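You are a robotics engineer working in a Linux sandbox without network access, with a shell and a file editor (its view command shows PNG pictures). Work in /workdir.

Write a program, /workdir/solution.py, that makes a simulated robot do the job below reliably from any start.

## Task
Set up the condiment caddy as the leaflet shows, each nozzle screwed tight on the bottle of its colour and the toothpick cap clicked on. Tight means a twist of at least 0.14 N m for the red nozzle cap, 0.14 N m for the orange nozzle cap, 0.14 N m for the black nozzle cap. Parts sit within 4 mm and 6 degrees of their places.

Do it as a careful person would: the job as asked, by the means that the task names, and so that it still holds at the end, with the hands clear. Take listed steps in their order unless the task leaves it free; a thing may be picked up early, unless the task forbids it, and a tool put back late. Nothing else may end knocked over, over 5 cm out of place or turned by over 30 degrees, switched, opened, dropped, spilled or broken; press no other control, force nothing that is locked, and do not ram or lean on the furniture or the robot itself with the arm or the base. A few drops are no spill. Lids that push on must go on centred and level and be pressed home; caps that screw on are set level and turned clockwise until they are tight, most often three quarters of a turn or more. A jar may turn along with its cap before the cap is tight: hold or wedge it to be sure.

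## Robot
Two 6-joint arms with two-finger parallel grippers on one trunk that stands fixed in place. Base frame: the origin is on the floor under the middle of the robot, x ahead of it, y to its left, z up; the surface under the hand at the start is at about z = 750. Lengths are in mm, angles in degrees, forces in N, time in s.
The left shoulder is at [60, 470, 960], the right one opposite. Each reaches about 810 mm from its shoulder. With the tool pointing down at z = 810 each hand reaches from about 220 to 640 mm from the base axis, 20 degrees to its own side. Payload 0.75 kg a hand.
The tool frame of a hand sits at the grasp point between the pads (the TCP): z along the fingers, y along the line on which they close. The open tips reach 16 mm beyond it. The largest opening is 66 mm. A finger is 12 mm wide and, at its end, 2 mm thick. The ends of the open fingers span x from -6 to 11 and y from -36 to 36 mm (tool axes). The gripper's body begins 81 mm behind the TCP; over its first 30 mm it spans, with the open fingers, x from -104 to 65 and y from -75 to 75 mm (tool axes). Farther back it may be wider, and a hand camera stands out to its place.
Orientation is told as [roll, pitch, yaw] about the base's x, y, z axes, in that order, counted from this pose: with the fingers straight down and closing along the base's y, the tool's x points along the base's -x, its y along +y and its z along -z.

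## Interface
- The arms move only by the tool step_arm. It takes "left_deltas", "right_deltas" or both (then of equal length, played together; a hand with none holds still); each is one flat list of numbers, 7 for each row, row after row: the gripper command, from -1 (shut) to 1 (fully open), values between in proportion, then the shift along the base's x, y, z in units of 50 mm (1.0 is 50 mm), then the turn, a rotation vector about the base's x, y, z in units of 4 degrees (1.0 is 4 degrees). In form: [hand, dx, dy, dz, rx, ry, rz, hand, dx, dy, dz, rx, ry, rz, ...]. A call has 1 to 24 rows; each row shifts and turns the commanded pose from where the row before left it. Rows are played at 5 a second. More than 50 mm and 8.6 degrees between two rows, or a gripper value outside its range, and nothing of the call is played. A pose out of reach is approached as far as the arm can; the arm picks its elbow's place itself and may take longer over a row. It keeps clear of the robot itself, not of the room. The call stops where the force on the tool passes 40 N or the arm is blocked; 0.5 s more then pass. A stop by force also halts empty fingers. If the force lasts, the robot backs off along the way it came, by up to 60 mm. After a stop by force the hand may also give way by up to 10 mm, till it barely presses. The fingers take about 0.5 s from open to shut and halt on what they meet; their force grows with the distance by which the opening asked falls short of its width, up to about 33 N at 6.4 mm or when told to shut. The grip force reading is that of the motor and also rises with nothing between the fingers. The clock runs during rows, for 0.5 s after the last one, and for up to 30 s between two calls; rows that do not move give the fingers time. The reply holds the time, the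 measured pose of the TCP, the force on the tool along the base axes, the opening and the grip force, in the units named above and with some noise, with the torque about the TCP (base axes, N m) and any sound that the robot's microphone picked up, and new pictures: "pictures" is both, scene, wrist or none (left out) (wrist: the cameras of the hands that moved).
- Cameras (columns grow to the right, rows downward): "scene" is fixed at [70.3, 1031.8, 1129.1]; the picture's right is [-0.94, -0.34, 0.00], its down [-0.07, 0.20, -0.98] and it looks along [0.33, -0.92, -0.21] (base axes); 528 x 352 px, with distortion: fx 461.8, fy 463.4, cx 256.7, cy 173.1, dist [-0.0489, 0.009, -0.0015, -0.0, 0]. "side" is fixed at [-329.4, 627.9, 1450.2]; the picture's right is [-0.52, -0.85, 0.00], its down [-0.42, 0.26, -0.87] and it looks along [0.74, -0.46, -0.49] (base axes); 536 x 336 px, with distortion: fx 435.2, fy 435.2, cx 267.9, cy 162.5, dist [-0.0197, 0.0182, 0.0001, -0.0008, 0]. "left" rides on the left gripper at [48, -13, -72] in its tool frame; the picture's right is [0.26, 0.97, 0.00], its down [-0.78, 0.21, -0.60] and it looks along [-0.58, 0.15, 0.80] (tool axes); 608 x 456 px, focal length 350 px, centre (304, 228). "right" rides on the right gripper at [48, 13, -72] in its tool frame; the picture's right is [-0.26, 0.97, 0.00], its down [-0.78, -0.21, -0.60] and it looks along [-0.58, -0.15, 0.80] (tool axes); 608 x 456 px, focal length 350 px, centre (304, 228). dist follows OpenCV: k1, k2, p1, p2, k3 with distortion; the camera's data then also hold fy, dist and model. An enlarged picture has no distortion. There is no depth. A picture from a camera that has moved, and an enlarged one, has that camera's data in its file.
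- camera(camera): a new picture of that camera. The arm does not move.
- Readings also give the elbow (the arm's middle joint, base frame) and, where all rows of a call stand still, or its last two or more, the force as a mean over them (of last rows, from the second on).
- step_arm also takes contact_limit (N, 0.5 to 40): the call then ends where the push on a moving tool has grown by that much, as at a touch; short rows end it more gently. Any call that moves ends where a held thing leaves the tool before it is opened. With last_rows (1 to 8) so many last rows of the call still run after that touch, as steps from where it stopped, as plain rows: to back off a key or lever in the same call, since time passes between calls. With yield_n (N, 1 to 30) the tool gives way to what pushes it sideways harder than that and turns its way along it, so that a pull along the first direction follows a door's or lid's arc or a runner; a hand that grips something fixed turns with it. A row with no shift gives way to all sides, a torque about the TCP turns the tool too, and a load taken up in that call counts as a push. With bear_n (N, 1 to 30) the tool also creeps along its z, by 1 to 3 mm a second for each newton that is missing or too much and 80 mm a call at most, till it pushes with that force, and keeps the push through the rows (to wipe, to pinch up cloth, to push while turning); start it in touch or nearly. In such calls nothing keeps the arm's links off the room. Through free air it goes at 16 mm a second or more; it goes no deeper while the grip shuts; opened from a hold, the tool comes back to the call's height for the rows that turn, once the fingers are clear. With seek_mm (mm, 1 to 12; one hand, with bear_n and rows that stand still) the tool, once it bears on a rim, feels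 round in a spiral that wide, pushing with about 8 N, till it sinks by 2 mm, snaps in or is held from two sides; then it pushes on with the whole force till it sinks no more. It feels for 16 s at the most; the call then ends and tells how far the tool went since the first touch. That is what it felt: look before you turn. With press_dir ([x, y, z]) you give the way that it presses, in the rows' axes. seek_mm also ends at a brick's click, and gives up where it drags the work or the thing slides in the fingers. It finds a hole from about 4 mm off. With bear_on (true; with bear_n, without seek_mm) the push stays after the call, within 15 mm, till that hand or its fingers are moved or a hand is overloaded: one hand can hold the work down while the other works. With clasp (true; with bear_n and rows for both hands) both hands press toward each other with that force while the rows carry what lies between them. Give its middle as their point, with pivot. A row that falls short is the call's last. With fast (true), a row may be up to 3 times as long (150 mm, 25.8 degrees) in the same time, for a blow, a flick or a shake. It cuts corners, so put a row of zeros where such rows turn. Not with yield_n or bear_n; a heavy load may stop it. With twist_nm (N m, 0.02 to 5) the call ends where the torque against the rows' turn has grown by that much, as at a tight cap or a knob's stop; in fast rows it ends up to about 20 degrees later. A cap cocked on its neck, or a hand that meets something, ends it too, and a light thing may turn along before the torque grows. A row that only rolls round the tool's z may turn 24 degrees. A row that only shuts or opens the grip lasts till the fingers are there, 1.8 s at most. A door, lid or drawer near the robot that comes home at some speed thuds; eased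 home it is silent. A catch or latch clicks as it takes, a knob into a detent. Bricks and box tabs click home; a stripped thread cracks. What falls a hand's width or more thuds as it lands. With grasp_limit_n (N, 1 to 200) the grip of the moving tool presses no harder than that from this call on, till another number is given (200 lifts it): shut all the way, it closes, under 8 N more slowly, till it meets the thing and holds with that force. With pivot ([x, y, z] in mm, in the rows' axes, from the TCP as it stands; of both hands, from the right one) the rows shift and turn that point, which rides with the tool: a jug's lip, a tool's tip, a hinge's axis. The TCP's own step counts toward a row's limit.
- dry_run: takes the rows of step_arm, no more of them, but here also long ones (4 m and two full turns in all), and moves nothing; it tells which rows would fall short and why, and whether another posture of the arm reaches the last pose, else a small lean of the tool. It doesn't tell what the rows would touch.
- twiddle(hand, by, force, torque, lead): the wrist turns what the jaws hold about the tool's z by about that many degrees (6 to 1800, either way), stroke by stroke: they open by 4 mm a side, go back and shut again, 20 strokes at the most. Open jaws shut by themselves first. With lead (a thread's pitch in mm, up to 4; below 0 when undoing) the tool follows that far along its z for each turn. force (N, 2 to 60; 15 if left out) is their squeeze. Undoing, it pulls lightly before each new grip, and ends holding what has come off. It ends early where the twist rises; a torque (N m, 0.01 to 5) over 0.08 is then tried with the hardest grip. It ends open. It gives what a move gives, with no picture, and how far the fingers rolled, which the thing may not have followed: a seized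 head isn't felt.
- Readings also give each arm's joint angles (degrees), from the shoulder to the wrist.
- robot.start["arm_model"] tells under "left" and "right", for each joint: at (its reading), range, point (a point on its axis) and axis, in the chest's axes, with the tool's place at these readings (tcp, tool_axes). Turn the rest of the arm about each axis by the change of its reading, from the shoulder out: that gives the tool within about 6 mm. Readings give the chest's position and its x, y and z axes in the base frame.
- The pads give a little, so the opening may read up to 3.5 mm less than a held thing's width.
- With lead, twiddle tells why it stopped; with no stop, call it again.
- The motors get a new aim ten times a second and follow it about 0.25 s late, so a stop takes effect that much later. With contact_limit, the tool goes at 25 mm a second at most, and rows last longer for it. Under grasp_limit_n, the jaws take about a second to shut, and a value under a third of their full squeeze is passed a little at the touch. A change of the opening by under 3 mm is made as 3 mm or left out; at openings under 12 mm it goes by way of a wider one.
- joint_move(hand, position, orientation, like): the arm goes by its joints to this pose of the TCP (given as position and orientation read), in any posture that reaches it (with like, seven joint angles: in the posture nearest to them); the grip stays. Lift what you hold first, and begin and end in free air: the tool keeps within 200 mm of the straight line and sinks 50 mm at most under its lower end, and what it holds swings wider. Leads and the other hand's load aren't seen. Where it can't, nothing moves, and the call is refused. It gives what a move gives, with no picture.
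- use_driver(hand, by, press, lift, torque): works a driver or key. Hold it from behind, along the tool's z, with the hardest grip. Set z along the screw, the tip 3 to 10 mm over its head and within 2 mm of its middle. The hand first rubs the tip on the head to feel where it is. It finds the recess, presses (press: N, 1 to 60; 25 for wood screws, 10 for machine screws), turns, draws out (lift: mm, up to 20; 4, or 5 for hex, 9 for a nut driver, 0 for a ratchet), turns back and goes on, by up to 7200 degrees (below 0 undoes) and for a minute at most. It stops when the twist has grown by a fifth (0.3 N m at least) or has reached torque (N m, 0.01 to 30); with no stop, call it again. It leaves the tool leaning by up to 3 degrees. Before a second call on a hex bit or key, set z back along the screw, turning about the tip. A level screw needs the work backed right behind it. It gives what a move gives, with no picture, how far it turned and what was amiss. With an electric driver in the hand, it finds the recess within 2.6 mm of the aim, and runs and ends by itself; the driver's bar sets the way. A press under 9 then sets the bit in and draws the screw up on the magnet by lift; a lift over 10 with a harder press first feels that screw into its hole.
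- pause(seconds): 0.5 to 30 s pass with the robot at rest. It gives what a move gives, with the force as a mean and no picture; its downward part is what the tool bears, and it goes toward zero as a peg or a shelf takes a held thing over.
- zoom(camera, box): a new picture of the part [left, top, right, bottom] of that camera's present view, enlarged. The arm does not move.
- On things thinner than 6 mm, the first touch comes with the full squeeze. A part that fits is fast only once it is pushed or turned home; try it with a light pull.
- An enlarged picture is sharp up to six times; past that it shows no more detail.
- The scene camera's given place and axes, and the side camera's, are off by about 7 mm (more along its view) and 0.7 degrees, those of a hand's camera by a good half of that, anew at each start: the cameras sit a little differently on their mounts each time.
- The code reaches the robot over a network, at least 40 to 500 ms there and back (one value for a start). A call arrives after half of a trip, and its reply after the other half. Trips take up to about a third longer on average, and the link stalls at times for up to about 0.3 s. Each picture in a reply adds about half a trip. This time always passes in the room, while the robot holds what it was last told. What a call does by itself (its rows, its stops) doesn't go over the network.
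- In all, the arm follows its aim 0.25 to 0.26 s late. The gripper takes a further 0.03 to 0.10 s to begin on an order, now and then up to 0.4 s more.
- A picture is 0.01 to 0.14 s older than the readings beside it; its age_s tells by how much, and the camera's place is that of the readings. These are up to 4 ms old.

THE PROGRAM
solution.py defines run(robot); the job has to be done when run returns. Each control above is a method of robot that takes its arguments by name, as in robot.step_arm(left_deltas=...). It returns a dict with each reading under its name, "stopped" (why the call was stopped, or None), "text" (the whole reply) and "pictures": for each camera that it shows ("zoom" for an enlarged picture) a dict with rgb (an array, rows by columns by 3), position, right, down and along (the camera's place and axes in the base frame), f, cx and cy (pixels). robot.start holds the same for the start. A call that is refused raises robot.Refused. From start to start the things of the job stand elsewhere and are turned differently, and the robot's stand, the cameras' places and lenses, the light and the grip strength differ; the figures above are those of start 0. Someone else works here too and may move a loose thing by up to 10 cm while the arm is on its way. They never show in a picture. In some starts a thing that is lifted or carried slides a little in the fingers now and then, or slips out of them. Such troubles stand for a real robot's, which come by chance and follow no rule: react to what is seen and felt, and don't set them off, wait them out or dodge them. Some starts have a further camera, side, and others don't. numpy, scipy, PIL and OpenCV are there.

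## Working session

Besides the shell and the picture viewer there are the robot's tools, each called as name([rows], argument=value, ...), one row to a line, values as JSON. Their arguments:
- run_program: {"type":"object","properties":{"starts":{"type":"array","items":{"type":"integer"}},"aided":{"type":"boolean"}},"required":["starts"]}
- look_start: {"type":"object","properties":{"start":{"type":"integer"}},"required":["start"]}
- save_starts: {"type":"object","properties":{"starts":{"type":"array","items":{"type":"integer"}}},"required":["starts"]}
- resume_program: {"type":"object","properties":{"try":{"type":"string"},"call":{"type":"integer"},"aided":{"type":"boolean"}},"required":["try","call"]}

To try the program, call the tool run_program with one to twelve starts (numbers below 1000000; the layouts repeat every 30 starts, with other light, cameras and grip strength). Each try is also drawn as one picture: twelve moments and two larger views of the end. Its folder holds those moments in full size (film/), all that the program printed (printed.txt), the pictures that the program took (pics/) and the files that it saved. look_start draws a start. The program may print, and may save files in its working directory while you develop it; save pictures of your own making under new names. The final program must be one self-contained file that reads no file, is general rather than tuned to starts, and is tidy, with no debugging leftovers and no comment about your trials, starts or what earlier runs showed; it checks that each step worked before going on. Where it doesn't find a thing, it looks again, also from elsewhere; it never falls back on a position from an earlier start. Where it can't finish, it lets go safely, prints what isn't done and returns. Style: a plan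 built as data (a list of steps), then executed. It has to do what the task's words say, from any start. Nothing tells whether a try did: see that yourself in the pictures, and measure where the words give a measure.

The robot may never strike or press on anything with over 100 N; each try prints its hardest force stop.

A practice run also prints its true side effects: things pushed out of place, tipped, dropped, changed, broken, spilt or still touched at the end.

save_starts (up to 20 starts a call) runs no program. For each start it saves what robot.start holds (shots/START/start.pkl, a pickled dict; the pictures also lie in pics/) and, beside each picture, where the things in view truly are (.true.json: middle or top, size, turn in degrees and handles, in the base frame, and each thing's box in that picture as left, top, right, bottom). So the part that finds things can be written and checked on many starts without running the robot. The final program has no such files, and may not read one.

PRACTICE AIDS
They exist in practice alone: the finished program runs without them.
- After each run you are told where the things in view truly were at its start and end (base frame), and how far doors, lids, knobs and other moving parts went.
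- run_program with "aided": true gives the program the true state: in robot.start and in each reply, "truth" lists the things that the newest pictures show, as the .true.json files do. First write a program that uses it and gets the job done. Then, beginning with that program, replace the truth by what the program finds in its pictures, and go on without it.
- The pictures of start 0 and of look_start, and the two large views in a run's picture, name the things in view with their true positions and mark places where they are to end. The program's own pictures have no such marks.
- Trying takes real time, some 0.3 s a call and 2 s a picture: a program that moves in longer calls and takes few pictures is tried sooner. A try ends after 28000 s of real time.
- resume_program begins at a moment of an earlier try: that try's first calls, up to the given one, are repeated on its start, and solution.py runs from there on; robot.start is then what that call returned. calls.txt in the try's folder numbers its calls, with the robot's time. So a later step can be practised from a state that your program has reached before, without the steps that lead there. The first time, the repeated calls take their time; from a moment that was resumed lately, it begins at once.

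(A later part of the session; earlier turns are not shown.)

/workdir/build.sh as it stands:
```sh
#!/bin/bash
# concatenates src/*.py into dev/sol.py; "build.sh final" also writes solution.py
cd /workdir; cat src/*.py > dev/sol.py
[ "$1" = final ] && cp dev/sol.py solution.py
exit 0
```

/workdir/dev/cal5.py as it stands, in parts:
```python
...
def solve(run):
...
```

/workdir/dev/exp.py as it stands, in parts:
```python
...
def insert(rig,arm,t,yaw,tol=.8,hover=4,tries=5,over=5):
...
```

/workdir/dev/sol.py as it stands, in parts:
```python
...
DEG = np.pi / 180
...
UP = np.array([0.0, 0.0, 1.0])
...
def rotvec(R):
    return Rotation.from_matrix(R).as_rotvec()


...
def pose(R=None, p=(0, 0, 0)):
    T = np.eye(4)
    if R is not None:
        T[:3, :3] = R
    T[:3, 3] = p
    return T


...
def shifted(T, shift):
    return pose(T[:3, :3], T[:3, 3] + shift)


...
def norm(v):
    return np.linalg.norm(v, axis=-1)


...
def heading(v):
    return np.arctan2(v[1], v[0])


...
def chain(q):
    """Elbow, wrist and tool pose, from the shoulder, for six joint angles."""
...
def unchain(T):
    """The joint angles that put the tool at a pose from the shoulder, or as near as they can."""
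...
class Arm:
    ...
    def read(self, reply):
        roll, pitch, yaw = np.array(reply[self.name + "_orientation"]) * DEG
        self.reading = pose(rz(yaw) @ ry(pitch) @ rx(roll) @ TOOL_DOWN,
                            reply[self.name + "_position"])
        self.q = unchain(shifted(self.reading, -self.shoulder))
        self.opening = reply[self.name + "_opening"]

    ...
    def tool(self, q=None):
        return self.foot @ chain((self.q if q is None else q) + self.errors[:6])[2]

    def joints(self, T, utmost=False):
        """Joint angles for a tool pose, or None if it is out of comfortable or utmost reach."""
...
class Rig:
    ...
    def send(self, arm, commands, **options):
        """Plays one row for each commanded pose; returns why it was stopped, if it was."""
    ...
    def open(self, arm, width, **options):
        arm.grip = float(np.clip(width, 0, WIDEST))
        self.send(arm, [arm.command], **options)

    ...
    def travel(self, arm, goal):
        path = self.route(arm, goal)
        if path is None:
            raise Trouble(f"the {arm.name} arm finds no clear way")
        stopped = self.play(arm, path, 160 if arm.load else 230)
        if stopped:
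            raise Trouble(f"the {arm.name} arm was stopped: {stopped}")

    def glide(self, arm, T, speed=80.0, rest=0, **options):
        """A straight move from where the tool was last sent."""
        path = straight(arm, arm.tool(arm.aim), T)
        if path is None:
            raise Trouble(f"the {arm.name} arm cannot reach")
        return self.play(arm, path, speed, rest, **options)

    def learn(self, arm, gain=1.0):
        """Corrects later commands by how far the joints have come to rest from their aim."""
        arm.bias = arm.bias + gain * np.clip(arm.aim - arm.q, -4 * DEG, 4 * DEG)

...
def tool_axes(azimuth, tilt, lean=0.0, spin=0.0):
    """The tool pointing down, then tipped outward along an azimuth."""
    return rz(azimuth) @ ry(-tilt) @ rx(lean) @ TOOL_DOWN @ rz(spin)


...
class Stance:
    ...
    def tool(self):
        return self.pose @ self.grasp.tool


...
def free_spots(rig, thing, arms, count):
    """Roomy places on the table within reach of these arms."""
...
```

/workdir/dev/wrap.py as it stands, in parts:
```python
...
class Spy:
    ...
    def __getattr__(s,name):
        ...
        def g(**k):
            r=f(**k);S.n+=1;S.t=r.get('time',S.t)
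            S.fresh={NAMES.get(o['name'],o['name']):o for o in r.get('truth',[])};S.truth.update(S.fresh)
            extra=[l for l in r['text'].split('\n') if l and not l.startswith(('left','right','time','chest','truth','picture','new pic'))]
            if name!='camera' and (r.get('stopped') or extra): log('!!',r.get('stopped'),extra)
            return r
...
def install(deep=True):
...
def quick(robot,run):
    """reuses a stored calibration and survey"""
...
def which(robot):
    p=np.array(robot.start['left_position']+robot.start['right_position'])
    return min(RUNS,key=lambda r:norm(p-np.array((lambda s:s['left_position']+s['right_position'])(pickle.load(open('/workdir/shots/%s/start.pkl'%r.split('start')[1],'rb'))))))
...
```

```bash
cd /workdir/dev; cut -c1-200 ../runs/021_start0/log.txt | sed -n '/PLAN card/,/RECOVER/p' | head -50;  cut -c1-200 ../runs/021_start28/log.txt | sed -n '/CHECKPOINT card/,$p' | head -50
```

```text
 143   228  PLAN card 5.0 L tilt 40 z57 x-18 op 24 at [632. 131. 758.] hands R tilt 20 z57 x18 op 24 at [330.  10. 904.] 0s
 147   236  v027 card 0.72/89 d [-4.3 -0.8  1.1] [-0.5 -0.  -1. ] err [-1.3  0.2  1.1]
 150   239  v028 card 0.59/103 d [ 1.5 -1.2 -1. ] [1.7 0.6 1.3] err [ 0.2 -1.  -1. ]
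 151   241  settled [ 0.1  1.5 -0.4]
 152   242  shut card miss [ 0.1  1.2 -0.5] F [-14.4, 6.0, 2.7] M [-0.08, 0.08, -0.02] op 2.7
 154   244  v029 card 0.52/81 d [ 0.1 -0.9 -0.3] [-2.6 -0.6 -0.8] err [ 0.2 -2.1 -1.6]
 154   244  ONWARD card hands R tilt 30 z57 x18 op 24 at [400.   4. 973.] 0.6 0s
 157   248  v030 card 0.60/79 d [ 0.4 -0.5 -0.4] [-0.5 -0.3  0. ] err [-0.7 -4.3 -2.5]
 160   253  v031 card 0.69/58 d [-0.6  4.4  1.6] [ 1.  -0.8  0.3] err [-0.7 -0.5 -1.5]
 163   256  v032 card 0.84/51 d [-0.5  3.7  2. ] [ 1.  -0.6  0.4] err [-0.9 -0.5 -0.4]
 170   267  settled [0.4 0.1 0.4]
 171   268  shut card miss [ 0.1  0.5 -0. ] F [-1.2, -1.3, 3.0] M [-0.17, 0.05, 0.07] op 2.7
 171   268  let go miss [ 3.9 -0.1  5.5] F [4.4, -4.8, -1.2] M [-0.16, -0.08, 0.08] op 2.7
 176   275  v033 card 0.72/62 d [0.  0.3 2.5] [ 0.5 -0.4  0.3] err [-0.7 -0.6 -0.5]
 176   275  ONWARD card seat R tilt 30 z57 x18 op 18 at [ 498. -158.  853.] 0.5 0s
 179   279  v034 card 0.75/62 d [ 0.3 -0.2  1.3] [-0.4 -0.   0.2] err [-0.1 -0.7  0.9]
 179   279  v034 handle 0.57/42 d [ 0.5  0.1 -0.3] [0.4 2.1 0. ] err [ 0.7 -0.4 -1. ]
 182   284  settled [-0.3  0.8 -0.1]
 183   285  glide 30 miss [ 4.5 -0.8 11.9] F [5.7, -0.5, 14.4] M [-0.1, 0.26, 0.21] op 2.7
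 184   289  wiggled 1.5 miss [ 4.5  0.5 12. ] F [-8.5, -4.1, 6.8] M [-0.02, -0.14, -0.07] op 2.7
 185   293  wiggled 2.5 miss [ 4.9  1.  11.9] F [-9.8, -4.3, 8.7] M [-0.04, -0.2, -0.1] op 2.7
 186   297  wiggled 3.5 miss [ 3.3  1.4 12.1] F [-8.6, -4.2, 6.8] M [0.2, -0.21, -0.15] op 2.7
 188   299  v035 card 0.76/62 d [0.1 0.6 0.5] [-0.1  0.1 -0. ] err [-0.2 -0.9  1.1]
 188   299  v035 handle 0.52/56 d [ 1.9  0.5 -0. ] [ 0.3  2.5 -0.5] err [ 2.5  0.2 -0.7]
 193   307  settled [-0.7 -0.2  1. ]
 194   308  glide 30 miss [ 4.4 -1.3 12.2] F [-7.4, -4.1, 11.4] M [-0.04, 0.13, 0.17] op 2.7
 195   312  wiggled 1.5 miss [ 5.6  0.2 12.2] F [-10.9, -4.9, 6.7] M [-0.01, -0.14, -0.07] op 2.7
 196   316  wiggled 2.5 miss [ 4.   1.  12.1] F [-9.7, -4.2, 6.6] M [0.1, -0.18, -0.15] op 2.7
 197   320  wiggled 3.5 miss [ 5.6  1.3 12.1] F [-9.5, -4.0, 6.8] M [0.12, -0.05, -0.1] op 2.7
 199   322  v036 card 0.76/63 d [ 0.1 -0.3  0.3] [-0.3  0.1  0. ] err [-0.4 -0.6  1.6]
 199   322  v036 handle 0.55/53 d [0.3 0.2 0.2] [ 0.3  2.8 -0.2] err [ 2.8 -0.6 -0.5]
 202   328  settled [ 0.5  0.  -0.7]
 203   329  glide 30 miss [ 5.2 -1.2 11.9] F [7.5, 0.7, 16.5] M [-0.1, 0.27, 0.22] op 2.7
 204   333  wiggled 1.5 miss [ 5.3 -0.5 11.8] F [-9.1, -5.2, 8.1] M [0.16, -0.17, -0.13] op 2.7
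 205   337  wiggled 2.5 miss [ 5.2  0.1 12.1] F [-7.9, -5.3, 9.7] M [0.0, -0.19, -0.09] op 2.7
 206   341  wiggled 3.5 miss [ 5.2  0.9 12. ] F [-8.4, -4.4, 8.6] M [0.09, -0.2, -0.12] op 2.7
 208   343  v037 card 0.78/62 d [-0.1 -0.2  0.3] [0.1 0.  0.1] err [ 0.1 -1.   1.7]
 208   343  v037 handle 0.56/54 d [0.4 0.4 0.5] [ 0.4  3.2 -0.1] err [ 3.2 -0.2 -0.2]
 213   351  settled [ 0.3 -0.8 -0.4]
 214   352  glide 30 miss [ 5.2 -2.5 11.6] F [7.2, 0.0, 15.9] M [-0.06, 0.25, 0.23] op 2.7
 215   356  wiggled 1.5 miss [ 2.8 -1.3 12.1] F [-8.0, -3.6, 8.7] M [0.01, 0.16, 0.08] op 2.7
 216   360  wiggled 2.5 miss [ 4.9 -1.  11.7] F [-6.7, -4.4, 8.7] M [0.0, -0.05, 0.01] op 2.7
 217   364  wiggled 3.5 miss [ 5.1 -0.7 11.7] F [-9.6, -4.0, 8.3] M [0.18, -0.14, -0.14] op 2.7
 219   366  v038 card 0.76/63 d [ 0.1 -0.2  0.4] [-0.4 -0.   0.1] err [-0.1 -1.2  2.2]
 219   366  v038 handle 0.60/80 d [ 0.3  1.4 -0. ] [-0.4  4.1  0.5] err [ 3.5  0.2 -0.7]
 222   371  settled [-0.2  0.8 -0.6]
 223   373  glide 30 miss [ 1.  -0.7 -0.6] F [2.1, 1.2, 4.2] M [0.08, 0.28, 0.08] op 2.7
 224   374  let go miss [ 0.2 -1.7 -0. ] F [2.5, -0.2, 3.9] M [-0.16, 0.19, 0.15] op 2.7
 228   378   v039 handle 0.38/130 d [-4.2 -1.  -0.6] [-0.1 -0.5  0.1] err [-0.7 -0.8 -1.3]
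 228   378   v039 card 0.50/92 0.46/68 d [ 6.5 -3.1  9.5] [-7.  13.7 -0.6] err [-1.5 -2.6 78.8]
  77   143  CHECKPOINT card
  77   143  PLAN chopsticks 5.4 L tilt 90 z150 x0 op 39 at [ 230. -192.  763.] hands R tilt 10 z178 x0 op 50 at [356. 114. 915.] 3s
  80   150  v016 chopsticks 0.60/86 d [0.7 3.  2.3] [ 0.  -0.   0.5] err [0.7 3.  2.3]
  83   154  v017 chopsticks 0.55/123 d [-0.2 -4.4  1. ] [0.1 0.  0.1] err [ 0.5 -1.4  1. ]
  86   159  settled [-0.9  1.2 -0.5]
  87   160  shut chopsticks miss [-1.9  1.5 -1.9] F [-2.2, 6.1, 4.8] M [-0.12, -0.1, -0.03] op 26.9
  89   162  v018 chopsticks 0.64/91 d [ 1.2 -0.7  0.1] [ 0.3 -0.1  0.5] err [-0.5 -1.7 -2. ]
  89   162  ONWARD chopsticks seat L tilt 90 z150 x0 op 44 at [ 448. -109.  760.] 3.5 0s
  90   166   !! stopped in row 5 (left hand): the held thing left the tool; the commanded pose is now the measured one ['stopped in row 5 (left hand): the held thing left the tool; the commanded pose 
  90   166  send raised the chopsticks is not where it should be
  90   166  RECOVER the chopsticks is not where it should be
  93   170  LOCATE chopsticks
 103   187   recognise chopsticks True [235. -84. 764.] true [234.0, -85.0, 763.0]
 103   187  PLAN chopsticks 4.6 L tilt 90 z150 x0 op 44 at [ 223. -184.  764.] hands R tilt 10 z178 x0 op 50 at [356. 114. 915.] 2s
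 107   199  v022 chopsticks 0.61/83 d [-0.3  2.9 -0.1] [-0.3  0.   1. ] err [-0.8  2.4  0.9]
 110   203  v023 chopsticks 0.55/123 d [-0.4 -3.7  0.1] [-0.   0.1 -0.2] err [-1.2 -1.3  1.1]
 113   209  settled [-0.2  1.1 -0.6]
 114   210  shut chopsticks miss [-0.5  1.1 -0.8] F [-2.3, 5.3, 5.7] M [-0.25, -0.13, 0.01] op 28.8
 116   212  v024 chopsticks 0.64/102 d [-0.1  0.  -0.3] [ 0.8 -0.1 -0.2] err [-1.2 -0.9 -0. ]
 116   212  ONWARD chopsticks seat L tilt 89 z150 x0 op 44 at [ 448. -109.  760.] 3.4 0s
 120   224  v025 chopsticks 0.64/95 d [ 0.5 -0.8  0.2] [-0.1  0.1  0. ] err [-0.4 -0.7  0.1]
 120   224  v025 cup 0.80/18 d [ 0.2 -1.1 -1. ] [ 0.   0.1 -0. ] err [-0.8 -0.2 -2.1]
 121   226  settled [-0.8 -0.6 -2.5]
 122   228  glide 30 miss [-1.6 -1.3 -0.9] F [1.3, -1.7, 1.7] M [0.22, -0.11, 0.17] op 28.8
 123   231  let go miss [0.5 1.  6.8] F [-9.0, 8.1, 7.7] M [0.21, 0.02, 0.11] op 28.8
 127   235   v026 cup 0.77/68 d [ 0.2 -0.1  1. ] [ 0.  -0.3  0. ] err [-0.8  0.8 -0.1]
 127   235   v026 chopsticks 0.77/57 d [-0.1  1.8  2.3] [-1.1 -0.6  0. ] err [-1.5 -1.1  0.2]
 127   235  CHECK chopsticks True [0.6 1.3 1.2] true off seat [-3.7  1.8  1. ] tilt 0.0 yaw -101.0
 127   235  CHECKPOINT chopsticks
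```

```bash
cd /workdir/dev
cat > j5.py <<'E'
import pickle,glob,numpy as np
from sol import *
np.set_printoptions(suppress=True,linewidth=200,precision=2)
def jac(q):
    T0=chain(q)[2];J=[]
    for k in range(6):
        T=chain(q+np.eye(6)[k]*1e-5)[2];J.append(np.r_[(T[:3,3]-T0[:3,3])/1000,rotvec(T[:3,:3]@T0[:3,:3].T)]/1e-5)
    return np.array(J).T
X=[];Y=[];Q=[]
for f in glob.glob('/workdir/runs/0{19,21}*/raw.pkl'.replace('{19,21}','[12][019]')):
    raw=pickle.load(open(f,'rb'))
    for a,b in zip(raw,raw[1:]):
        if a['arm']==b['arm'] and not a['stop'] and not b['stop'] and abs(a['q']-b['q']).max()<4*DEG:
            da=a['cmd'][-1]-a['q'];db=b['cmd'][-1]-b['q']
            if abs(db).max()<8*DEG and abs(da).max()<8*DEG:
                X.append(db-da);Y.append(jac(b['q']).T@np.array(b['F'])-jac(a['q']).T@np.array(a['F']))
X=np.array(X);Y=np.array(Y);print(len(X))
for k in range(6):
    m=abs(X[:,k])>0.3*DEG
    s=X[m,k]@Y[m,k]/(X[m,k]@X[m,k]);print(k+1,m.sum(),'N m/rad %.1f'%s,'corr %.2f'%np.corrcoef(X[m,k],Y[m,k])[0,1],'sd x %.2f deg'%(X[:,k].std()/DEG),'sd tau %.2f'%Y[:,k].std(),'inv %.1f'%(Y[m,k]@Y[m,k]/(X[m,k]@Y[m,k])))
E
OMP_NUM_THREADS=1 python3 j5.py
```

```text
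938
1 83 N m/rad -5.7 corr -0.03 sd x 0.17 deg sd tau 0.78 inv -4355.9
2 265 N m/rad -101.1 corr -0.73 sd x 0.89 deg sd tau 2.29 inv -188.1
3 331 N m/rad -154.3 corr -0.61 sd x 0.46 deg sd tau 2.29 inv -415.2
4 172 N m/rad -24.0 corr -0.40 sd x 0.24 deg sd tau 0.30 inv -147.5
5 212 N m/rad 26.6 corr 0.10 sd x 0.30 deg sd tau 1.63 inv 2039.4
6 161 N m/rad -2.4 corr -0.30 sd x 0.22 deg sd tau 0.05 inv -24.9
```

```bash
cd /workdir; sed -i "s/not l.startswith(('left','right','time','chest','truth','picture','new pic'))/not l.startswith(('left_','right_','time','chest','truth','picture','new pic','stops so far','stopped in'))/" dev/wrap.py
cat > solution.py <<'E'
import sys;sys.path.insert(0,'/workdir/dev')
from wrap import *
@guarded
def run(robot):
    rig=quick(robot,which(robot));install();a=rig.arms[1];R=rig.robot
    def dry(q):
        T=shifted(chain(q)[2],a.shoulder);rows=[1,*(T[:3,3]-a.command[:3,3])/50,*rotvec(T[:3,:3]@a.command[:3,:3].T)/(4*DEG)]
        return robot.dry_run(right_deltas=list(map(float,rows)))['text'].replace('\n',' | ')[:150]
    for q in [(10,60,20,0,70,0),(10,60,15,0,70,0),(10,60,12.5,0,70,0),(10,69,25,0,70,0),(10,70.5,25,0,70,0),(10,20,60,0,124,0),(10,20,60,0,127,0),(10,30,60,0,8,0),(10,30,60,30,90,172)]:
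        print(q,round(norm(chain(np.array(q)*DEG)[1]),1),dry(np.array(q)*DEG))
    rec=[]
    spots=free_spots(rig,rig.things['cup'],[a],12);spots.sort(key=lambda p:norm((p-a.shoulder)[:2]))
    for p,tilt in[(spots[0],0),(spots[-1],25)]:
        a.grip=0;T=pose(tool_axes(heading(p-a.shoulder),tilt*DEG),p)@pose(p=(0,0,-16))
        rig.travel(a,a.joints(shifted(T,40*UP)));rig.glide(a,shifted(T,12*UP),40,2);rig.learn(a);rig.glide(a,shifted(T,4*UP),40,2)
        c0=a.command;print('at',p,a.q/DEG)
        for d in[(0,0,0),(0,0,-6),(0,0,-12),(0,0,-18),(0,0,-24),(4,0,-24),(-4,0,-24),(0,4,-24),(0,-4,-24),(0,0,-24),(0,0,-12),(0,0,0)]:
            rig.send(a,[shifted(c0,d)]*4);r=rig.reply;print(d,(a.tool()[:3,3]-T[:3,3]).round(1),r['right_wrist_force'],r['right_wrist_torque'],((unchain(shifted(a.command,-a.shoulder))-a.q)/DEG).round(2))
            rec.append((unchain(shifted(a.command,-a.shoulder)),a.q,r['right_wrist_force']+r['right_wrist_torque']))
        rig.glide(a,shifted(T,40*UP))
    pickle.dump(rec,open('rec.pkl','wb'))
E
./build.sh
```

```text
(no output)
```

run_program(starts=[5], aided=true)

```text
start 5: the program ran to its end; ended at 55 s after 41 calls; force stops 11, the hardest at 53 N; side effects: none; picture: runs/022_start5/film.png
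truly, at the start (base frame, mm): condiment caddy middle [409.0, -42.0, 767.0], turned -90.0 degrees; handle board middle [606.0, 247.0, 813.0], turned -101.0 degrees; table number middle [557.0, 256.0, 793.0], turned -101.0 degrees; chilli sauce bottle middle [284.0, 409.0, 810.0], turned -161.0 degrees; tomato sauce bottle middle [282.0, 253.0, 810.0], turned -144.0 degrees; soy sauce bottle middle [414.0, 351.0, 810.0], turned -151.0 degrees; relish pot middle [326.0, -236.0, 776.0], turned -75.0 degrees; pot lid middle [461.0, -241.0, 763.0], turned 25.0 degrees; chopstick cup middle [566.0, -188.0, 795.0], turned -22.0 degrees; chopstick bundle middle [271.0, -16.0, 763.0], turned 172.0 degrees; toothpick jar middle [430.0, -370.0, 781.0], turned 12.0 degrees; tissue box middle [341.0, -383.0, 781.0], turned -40.0 degrees; red nozzle cap middle [367.0, 176.0, 762.0], turned -5.0 degrees; orange nozzle cap middle [244.0, 127.0, 762.0], turned -136.0 degrees; black nozzle cap middle [467.0, 162.0, 762.0], turned -167.0 degrees; toothpick jar cap middle [263.0, -336.0, 757.0], turned 98.0 degrees
truly, at the end (base frame, mm): condiment caddy middle [409.0, -42.0, 767.0], turned -90.0 degrees; handle board middle [606.0, 247.0, 813.0], turned -101.0 degrees; table number middle [557.0, 256.0, 793.0], turned -101.0 degrees; chilli sauce bottle middle [284.0, 409.0, 810.0], turned -161.0 degrees; tomato sauce bottle middle [282.0, 253.0, 810.0], turned -144.0 degrees; soy sauce bottle middle [414.0, 351.0, 810.0], turned -151.0 degrees; relish pot middle [326.0, -236.0, 776.0], turned -75.0 degrees; pot lid middle [461.0, -241.0, 763.0], turned 25.0 degrees; chopstick cup middle [574.0, -177.0, 795.0], turned -26.0 degrees; chopstick bundle middle [271.0, -16.0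, 763.0], turned 172.0 degrees; toothpick jar middle [430.0, -370.0, 781.0], turned 12.0 degrees; tissue box middle [341.0, -383.0, 781.0], turned -40.0 degrees; red nozzle cap middle [367.0, 176.0, 762.0], turned -5.0 degrees; orange nozzle cap middle [244.0, 127.0, 762.0], turned -136.0 degrees; black nozzle cap middle [467.0, 162.0, 762.0], turned -167.0 degrees; toothpick jar cap middle [263.0, -336.0, 757.0], turned 98.0 degrees
30, 60, 30, 90, 172) 551.8 every row is in reach
at [ 392. -504.  750.] [ -6.22  21.74 124.24   1.89  34.84   3.63]
(0, 0, 0) [-3.2  1.6  3.2] [-5.3, 0.4, 4.7] [0.11, 0.27, -0.07] [ 0.6   1.15 -0.77 -1.69 -0.67  1.99]
(0, 0, -6) [-2.5  1.5  0.5] [-9.3, 0.3, 18.1] [0.02, 0.08, -0.05] [ 0.6   1.67 -0.7  -1.7  -1.17  2.  ]
(0, 0, -12) [-2.2  1.3  0.1] [-12.3, -0.5, 35.6] [0.08, 0.48, -0.06] [ 0.63  2.63 -0.73 -1.69 -2.    2.01]
(0, 0, -18) [-2.3  1.5  0.7] [-4.4, 1.5, 4.5] [-0.09, -0.28, 0.05] [0. 0. 0. 0. 0. 0.]
(0, 0, -24) [-2.   1.8  0.6] [-0.2, 0.3, 6.1] [-0.02, 0.16, 0.11] [0. 0. 0. 0. 0. 0.]
(4, 0, -24) [-1.9  1.7  0.5] [-1.0, -0.1, 5.5] [-0.05, 0.1, 0.1] [0. 0. 0. 0. 0. 0.]
(-4, 0, -24) [-1.8  1.8  0.5] [-1.7, 0.2, 5.1] [-0.06, 0.02, 0.11] [0. 0. 0. 0. 0. 0.]
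(0, 4, -24) [-1.7  1.9  0.4] [-0.3, -1.1, 7.9] [-0.01, 0.26, 0.12] [0. 0. 0. 0. 0. 0.]
(0, -4, -24) [-1.7  1.8  0.4] [1.3, 0.3, 8.6] [-0.01, 0.32, 0.01] [0. 0. 0. 0. 0. 0.]
(0, 0, -24) [-1.7  1.9  0.4] [0.5, 0.7, 8.2] [-0.02, 0.29, 0.04] [0. 0. 0. 0. 0. 0.]
(0, 0, -12) [-1.7  1.8  0.4] [1.3, 0.5, 8.3] [0.0, 0.28, 0.07] [0. 0. 0. 0. 0. 0.]
(0, 0, 0) [-1.6  1.9  0.5] [-13.3, 1.4, 11.1] [-0.05, -0.12, 0.12] [-0.1   0.69 -0.77  0.13  0.2   0.49]
at [ 552. -208.  750.] [28.04 41.15 90.01  1.82 23.55  3.8 ]
(0, 0, 0) [-1.4  5.2  4.2] [3.3, 3.0, 4.7] [-0.16, 0.23, 0.03] [-0.37 -0.01 -0.14 -0.16  0.55  0.46]
(0, 0, -6) [-0.6  5.3  4. ] [-5.9, -2.6, 14.4] [-0.23, 0.37, 0.01] [-0.29  0.71 -0.27 -0.41  0.27  0.77]
(0, 0, -12) [0.4 5.7 3.7] [-12.5, -4.9, 23.0] [-0.33, 0.49, 0.07] [-0.27  1.39 -0.4  -0.48  0.12  0.78]
(0, 0, -18) [1.5 5.9 4.1] [-4.6, -2.2, 3.0] [0.06, 0.03, 0.0] [0. 0. 0. 0. 0. 0.]
(0, 0, -24) [3.3 6.9 4.2] [-3.3, -2.7, 2.9] [0.1, -0.08, -0.05] [0. 0. 0. 0. 0. 0.]
(4, 0, -24) [4.9 7.5 4.2] [-2.4, -1.3, 2.4] [0.07, 0.01, -0.06] [0. 0. 0. 0. 0. 0.]
(-4, 0, -24) [5.8 7.9 3.8] [-14.2, -6.8, 27.0] [-0.24, 0.51, -0.06] [ 0.12  2.01  0.83 -1.36 -0.29  1.39]
(0, 4, -24) [7.2 8.5 3.9] [-23.6, -13.3, 27.8] [-0.05, 0.11, -0.02] [ 0.3   2.45  0.06 -1.35 -0.36  1.52]
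(0, -4, -24) [7.6 8.6 4. ] [-6.8, -2.2, 23.0] [-0.24, 0.44, 0.03] [-0.45  1.98  0.94 -1.15 -0.38  1.21]
(0, 0, -24) [7.7 8.7 4. ] [-13.6, -5.7, 22.7] [-0.05, 0.25, -0.06] [-0.05  2.23  0.4  -1.42 -0.08  1.47]
(0, 0, -12) [7.2 8.5 4.4] [3.2, 2.3, 5.6] [0.19, -0.31, -0.08] [-0.08  0.73  0.66 -1.34  0.96  1.46]
(0, 0, 0) [2.4 5.3 4.3] [10.4, 4.6, -3.5] [0.17, -0.23, -0.04] [-0.05 -0.36  0.45 -1.1   0.73  1.36]
32 calls 55 s sim 83 s real 7 s cpu
```

```bash
cd /workdir/dev; head -9 ../runs/022_start5/printed.txt | cut -c1-220; cat > j6.py <<'E'
exec(open('j5.py').read().split('X=[]')[0])
rec=pickle.load(open('/workdir/runs/022_start5/rec.pkl','rb'))
for idx in([0,1,2,3,11],[12,13,14,18,19,20,21,22,23]):
  for i in idx:
    c,q,F=rec[i];print(i,((c-q)/DEG).round(2),-(jac(q).T@np.array(F)).round(2))
E
python3 j6.py
```

```text
(10, 60, 20, 0, 70, 0) 604.1 every row is in reach
(10, 60, 15, 0, 70, 0) 605.5 every row is in reach
(10, 60, 12.5, 0, 70, 0) 605.8 every row is in reach
(10, 69, 25, 0, 70, 0) 601.5 every row is in reach
(10, 70.5, 25, 0, 70, 0) 601.5 every row is in reach
(10, 20, 60, 0, 124, 0) 551.8 every row is in reach
(10, 20, 60, 0, 127, 0) 551.8 right hand would fall short: row 1 (row 1: joint 5 at its end (1 is at the shoulder); short by 8.0 mm and 1.0 degrees; no clear posture reaches the la
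(10, 30, 60, 0, 8, 0) 551.8 every row is in reach
(10, 30, 60, 30, 90, 172) 551.8 every row is in reach
0 [ 0.6   1.15 -0.77 -1.69 -0.67  1.99] [ 0.11  0.26 -1.88 -0.08 -1.35 -0.07]
1 [ 0.6   1.67 -0.7  -1.7  -1.17  2.  ] [ 0.25  4.13 -1.29  0.02 -1.97 -0.05]
2 [ 0.63  2.63 -0.73 -1.69 -2.    2.01] [ 0.63  8.99 -0.12  0.1  -2.97 -0.07]
3 [0. 0. 0. 0. 0. 0.] [-0.4   0.9  -1.01 -0.03 -0.63  0.06]
11 [-0.1   0.69 -0.77  0.13  0.2   0.49] [-0.16  1.22 -4.06  0.11 -2.56  0.12]
12 [-0.37 -0.01 -0.14 -0.16  0.55  0.46] [-0.63  3.15  2.82 -0.06  0.9   0.04]
13 [-0.29  0.71 -0.27 -0.41  0.27  0.77] [-0.29  6.31  1.62 -0.03 -0.35  0.02]
14 [-0.27  1.39 -0.4  -0.48  0.12  0.78] [-0.96  9.62  1.56 -0.05 -0.98  0.08]
18 [ 0.12  2.01  0.83 -1.36 -0.29  1.39] [-0.34 11.57  2.08 -0.14 -0.87 -0.08]
19 [ 0.3   2.45  0.06 -1.35 -0.36  1.52] [ 0.35 10.33 -1.44  0.03 -2.41 -0.02]
20 [-0.45  1.98  0.94 -1.15 -0.38  1.21] [-0.74 11.1   4.17 -0.12  0.35  0.02]
21 [-0.05  2.23  0.4  -1.42 -0.08  1.47] [-0.72  9.72  1.47 -0.22 -0.78 -0.09]
22 [-0.08  0.73  0.66 -1.34  0.96  1.46] [-0.21  4.26  3.6  -0.14  1.56 -0.07]
23 [-0.05 -0.36  0.45 -1.1   0.73  1.36] [ 0.51  0.5   3.46 -0.02  2.03 -0.05]
```

```bash
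cd /workdir/dev; cat > j6.py <<'E'
exec(open('j5.py').read().split('X=[]')[0])
rec=pickle.load(open('/workdir/runs/022_start5/rec.pkl','rb'))
for K in ([300,300,300,70,70,70],[290,290,200,70,70,70],[290,290,150,50,50,50]):
  for i,j in((1,2),(13,14),(12,14)):
    c,q,F=rec[i];c2,q2,F2=rec[j];J=jac(q);C=J[:3]@np.diag(1/np.array(K))@J[:3].T*1000
    dx=chain(c2)[2][:3,3]-chain(q2)[2][:3,3]-(chain(c)[2][:3,3]-chain(q)[2][:3,3])
    print(dx,-np.linalg.solve(C,dx),np.array(F2[:3])-F[:3],'| pure 10N down needs',C@[0,0,-10])
E
python3 j6.py
```

```text
[-0.3  0.2 -5.6] [-5.74  0.05 17.9 ] [-3.  -0.8 17.5] | pure 10N down needs [-4.53  0.46 -4.58]
[-1.  -0.4 -5.7] [-5.7  -3.23  8.28] [-6.6 -2.3  8.6] | pure 10N down needs [ -8.58  -4.49 -14.54]
[ -1.8  -0.4 -11.5] [-12.09  -7.11  17.29] [-15.8  -7.9  18.3] | pure 10N down needs [ -8.54  -4.49 -14.48]
[-0.3  0.2 -5.6] [-5.8   0.07 17.41] [-3.  -0.8 17.5] | pure 10N down needs [-5.82  0.6  -5.16]
[-1.  -0.4 -5.7] [-5.6  -3.17  8.04] [-6.6 -2.3  8.6] | pure 10N down needs [-10.43  -5.47 -16.51]
[ -1.8  -0.4 -11.5] [-11.84  -6.95  16.78] [-15.8  -7.9  18.3] | pure 10N down needs [-10.38  -5.47 -16.44]
[-0.3  0.2 -5.6] [-4.89 -0.   16.1 ] [-3.  -0.8 17.5] | pure 10N down needs [-7.02  0.72 -5.61]
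[-1.  -0.4 -5.7] [-5.17 -2.95  7.76] [-6.6 -2.3  8.6] | pure 10N down needs [-12.96  -6.78 -18.55]
[ -1.8  -0.4 -11.5] [-10.82  -6.41  16.14] [-15.8  -7.9  18.3] | pure 10N down needs [-12.9   -6.79 -18.47]
```

```bash
cd /workdir
ls runs/00[1-4]*/ runs/00[1-4]*/pics | head -60; python3 -c "
import json;d=json.load(open('shots/5/pics/000_scene.true.json'));print(json.dumps(d)[:1500])"
```

```text
runs/003_start1/:
pics

runs/003_start1/pics:
000_left.json
000_left.png
000_right.json
000_right.png
000_scene.json
000_scene.png
000_side.json
000_side.png

runs/004_start0/:
calls.txt
film
film.png
pics
printed.txt
solution.py
z0_zoom.png
z1_zoom.png
z2_zoom.png
z3_zoom.png

runs/004_start0/pics:
000_left.json
000_left.png
000_right.json
000_right.png
000_scene.json
000_scene.png
000_side.json
000_side.png
001_zoom.json
001_zoom.png
002_zoom.json
002_zoom.png
003_zoom.json
003_zoom.png
004_zoom.json
004_zoom.png
{"time_s": 0.0, "things": [{"name": "condiment caddy", "centre": [409.0, -42.0, 767.0], "size": [270.0, 160.0, 34.0], "yaw": -90.0, "tilt": 0, "foot_top_z": [750.0, 784.0], "box": [162, 181, 270, 254]}, {"name": "handle board", "centre": [606.0, 247.0, 813.0], "size": [198.0, 12.0, 110.0], "yaw": -101.0, "tilt": 0, "foot_top_z": [758.0, 868.0], "box": [147, 232, 166, 353]}, {"name": "table number", "centre": [557.0, 256.0, 793.0], "size": [56.0, 4.0, 70.0], "yaw": -101.0, "tilt": 0, "foot_top_z": [758.0, 828.0], "box": [184, 259, 192, 310]}, {"name": "chilli sauce bottle", "centre": [284.0, 409.0, 810.0], "size": [46.0, 46.0, 120.0], "yaw": -161.0, "tilt": 0, "foot_top_z": [750.0, 870.0], "box": [368, 247, 411, 329]}, {"name": "tomato sauce bottle", "centre": [282.0, 253.0, 810.0], "size": [46.0, 46.0, 120.0], "yaw": -144.0, "tilt": 0, "foot_top_z": [750.0, 870.0],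 "box": [316, 208, 350, 277]}, {"name": "soy sauce bottle", "centre": [414.0, 351.0, 810.0], "size": [46.0, 46.0, 120.0], "yaw": -151.0, "tilt": 0, "foot_top_z": [750.0, 870.0], "box": [278, 248, 316, 331]}, {"name": "relish pot", "centre": [326.0, -236.0, 776.0], "size": [54.0, 54.0, 52.0], "yaw": -75.0, "tilt": 0, "foot_top_z": [750.0, 802.0], "box": [205, 164, 226, 183]}, {"name": "pot lid", "centre": [461.0, -241.0, 763.0], "size": [55.0, 55.0, 26.0], "yaw": 25.0, "tilt": 0, "foot_top_z": [750.0, 776.0], "box": [156, 182, 177, 195]}, {"name": "chopstick cup", "centre": [566.0, -188.0, 795.0], "size": [44.0, 44.0
```

View /workdir/runs/004_start0/z1_zoom.png

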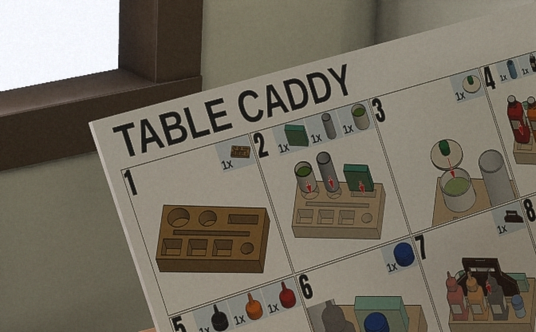

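View /workdir/runs/021_start28/film.png

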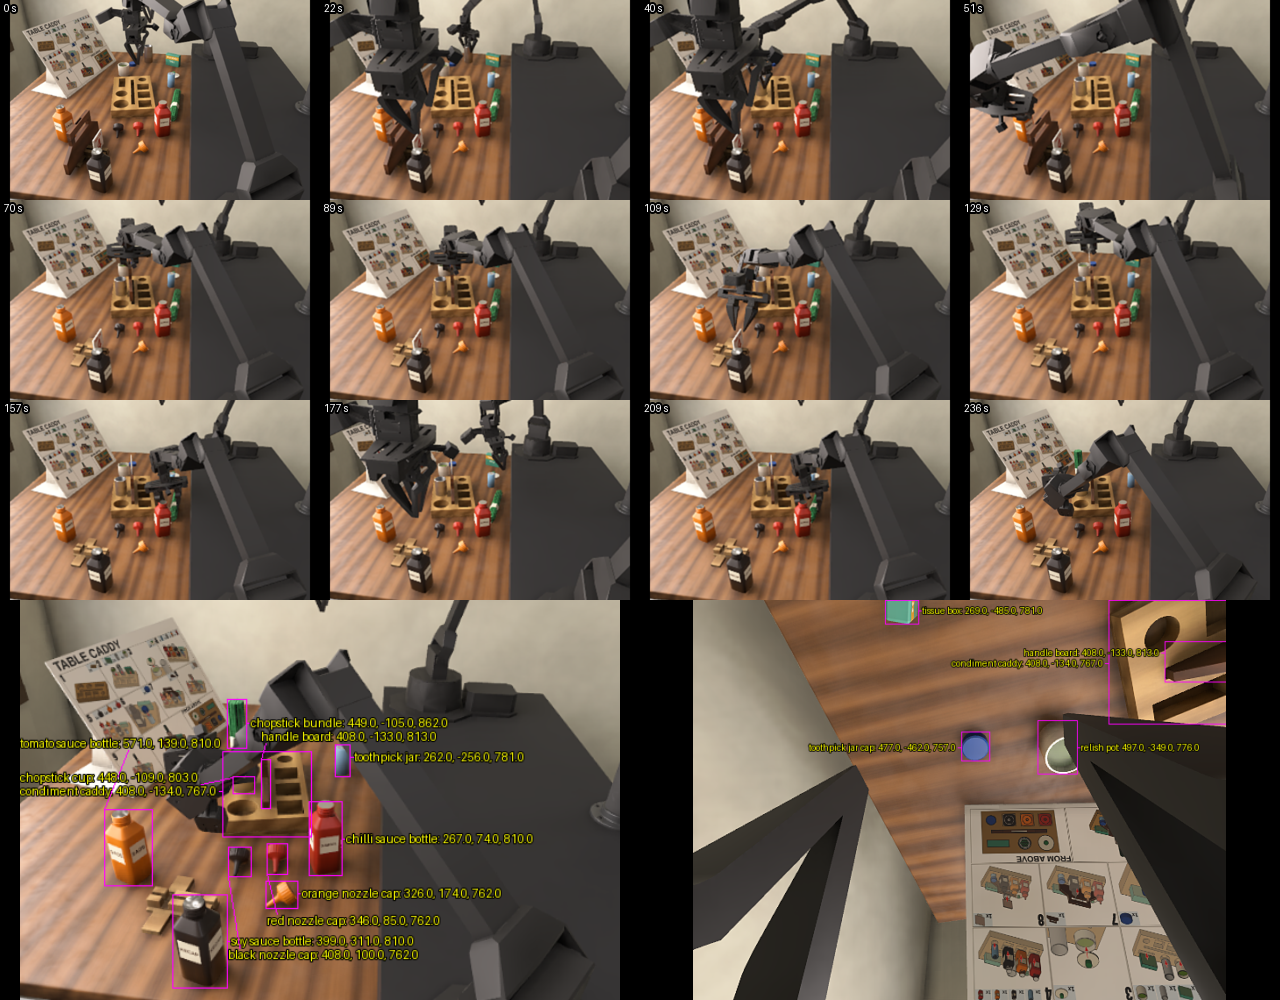

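```bash
cd /workdir; cat runs/004_start0/pics/000_side.json; echo; cat runs/004_start0/pics/002_zoom.json; echo; grep -n zoom runs/004_start0/solution.py; grep -rn "zoom" runs/0*/solution.py | tail -3; ls runs; cat runs/017*/solution.py | head -70
```

```text
{"position": [-329.4, 627.9, 1450.2], "right": [-0.5237, -0.8519, 0.0], "down": [-0.4169, 0.2563, -0.8721], "along": [0.7429, -0.4567, -0.4894], "f": 435.2, "cx": 267.9, "cy": 162.5, "fy": 435.2, "dist": [-0.0197, 0.0182, 0.0001, -0.0008, 0], "model": "radial", "age_s": 0.039}
{"position": [-329.4, 627.9, 1450.2], "right": [-0.5237, -0.8519, 0.0], "down": [-0.4169, 0.2563, -0.8721], "along": [0.7429, -0.4567, -0.4894], "f": 2398.1, "cx": 21.6, "cy": 565.8, "age_s": 0.044}
4:    # leaflet zooms from fixed cameras and the right hand
8:    r=robot.zoom(camera='side',box=[275,55,405,175]); save('z0',r)
9:    r=robot.zoom(camera='side',box=[280,60,345,120]); save('z1',r)
10:    r=robot.zoom(camera='right',box=[260,200,560,456]); save('z2',r)
11:    r=robot.zoom(camera='right',box=[265,225,385,315]); save('z3',r)
runs/004_start0/solution.py:10:    r=robot.zoom(camera='right',box=[260,200,560,456]); save('z2',r)
runs/004_start0/solution.py:11:    r=robot.zoom(camera='right',box=[265,225,385,315]); save('z3',r)
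runs/005_start0/solution.py:32:    t0=time.time();r=robot.zoom(camera='right',box=[200,100,400,250]);print(r['text'],r.keys(),time.time()-t0)
003_start1
004_start0
005_start0
006_start27
006_start5
007_start5
008_start5
009_start5
010_start27
010_start5
011_start5
012_start0
012_start5
013_start5
014_start5
015_start5
016_start5
017_start5
018_start12
018_start13
018_start16
018_start28
018_start3
018_start7
019_start0
019_start12
019_start3
019_start5
020_start12
020_start5
021_start0
021_start12
021_start28
021_start5
022_start5
import sys;sys.path.insert(0,'/workdir/dev')
from exp import *
def run(robot):
  rig=setup(robot,'012_start5');L,R=rig.arms;th=rig.things;b=th['red bottle'];n=th['black nozzle'];n.pose=None
  def st(tag,pic=False):
      r=rig.reply;o=''
      if pic:
          tr={NAMES[o['name']]:o for o in robot.camera(camera='left')['truth']};o=[(tr[n]['centre'][2],tr[n]['yaw'],tr[n]['tilt']) for n in('black nozzle','red bottle','caddy') if n in tr]
      M=np.array(r['left_wrist_torque']);ax=L.reading[:3,2]
      print(tag,'M6 %.2f'%(M@ax/-ax[2]),'Mz',M[2],'miss',L.tool()[:3,3]-L.tool(L.aim)[:3,3],'lag %.1f'%((L.aim-L.q)[5]/DEG),o,r['stopped'] or '',*[l for l in r['text'].split('\n') if not l.startswith(('left','right','time','chest','truth'))])
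  rig.open(L,50);rig.glide(L,shifted(L.tool(),50*UP));c=b.goal[:3,3];z=114.
  def at(a): return pose(tool_axes(a*DEG,32*DEG),c+[0,0,z+9])@pose(p=(0,0,-5))
  rig.travel(L,L.joints(shifted(at(-20),UP*50)));rig.glide(L,at(-20));turn=0
  for k in range(8):
      m=rig.settle(L,at(-20),10*UP,1.2);rig.open(L,0,grasp_limit_n=20);st('grip %s'%m,k==0)
      a=-20;steps=[45,45] if turn<300 else [10]*9
      for s in steps:
          z-=s/360*3.5;rig.play(L,[L.joints(at(x)) for x in np.linspace(a,a-s,5)[1:]],60,2);a-=s;turn+=s
          M=np.array(rig.reply['left_wrist_torque'])@L.reading[:3,2]/.85
          if s>10 or abs(M)>.12 or a==-110: st(turn,a==-110 or abs(M)>.12)
          rig.learn(L,.5)
          if abs(M)>1 or 'crack' in rig.reply['text']:return
      rig.open(L,46);rig.play(L,[L.joints(at(x)) for x in np.linspace(a,-20,10)[1:]],100)
```

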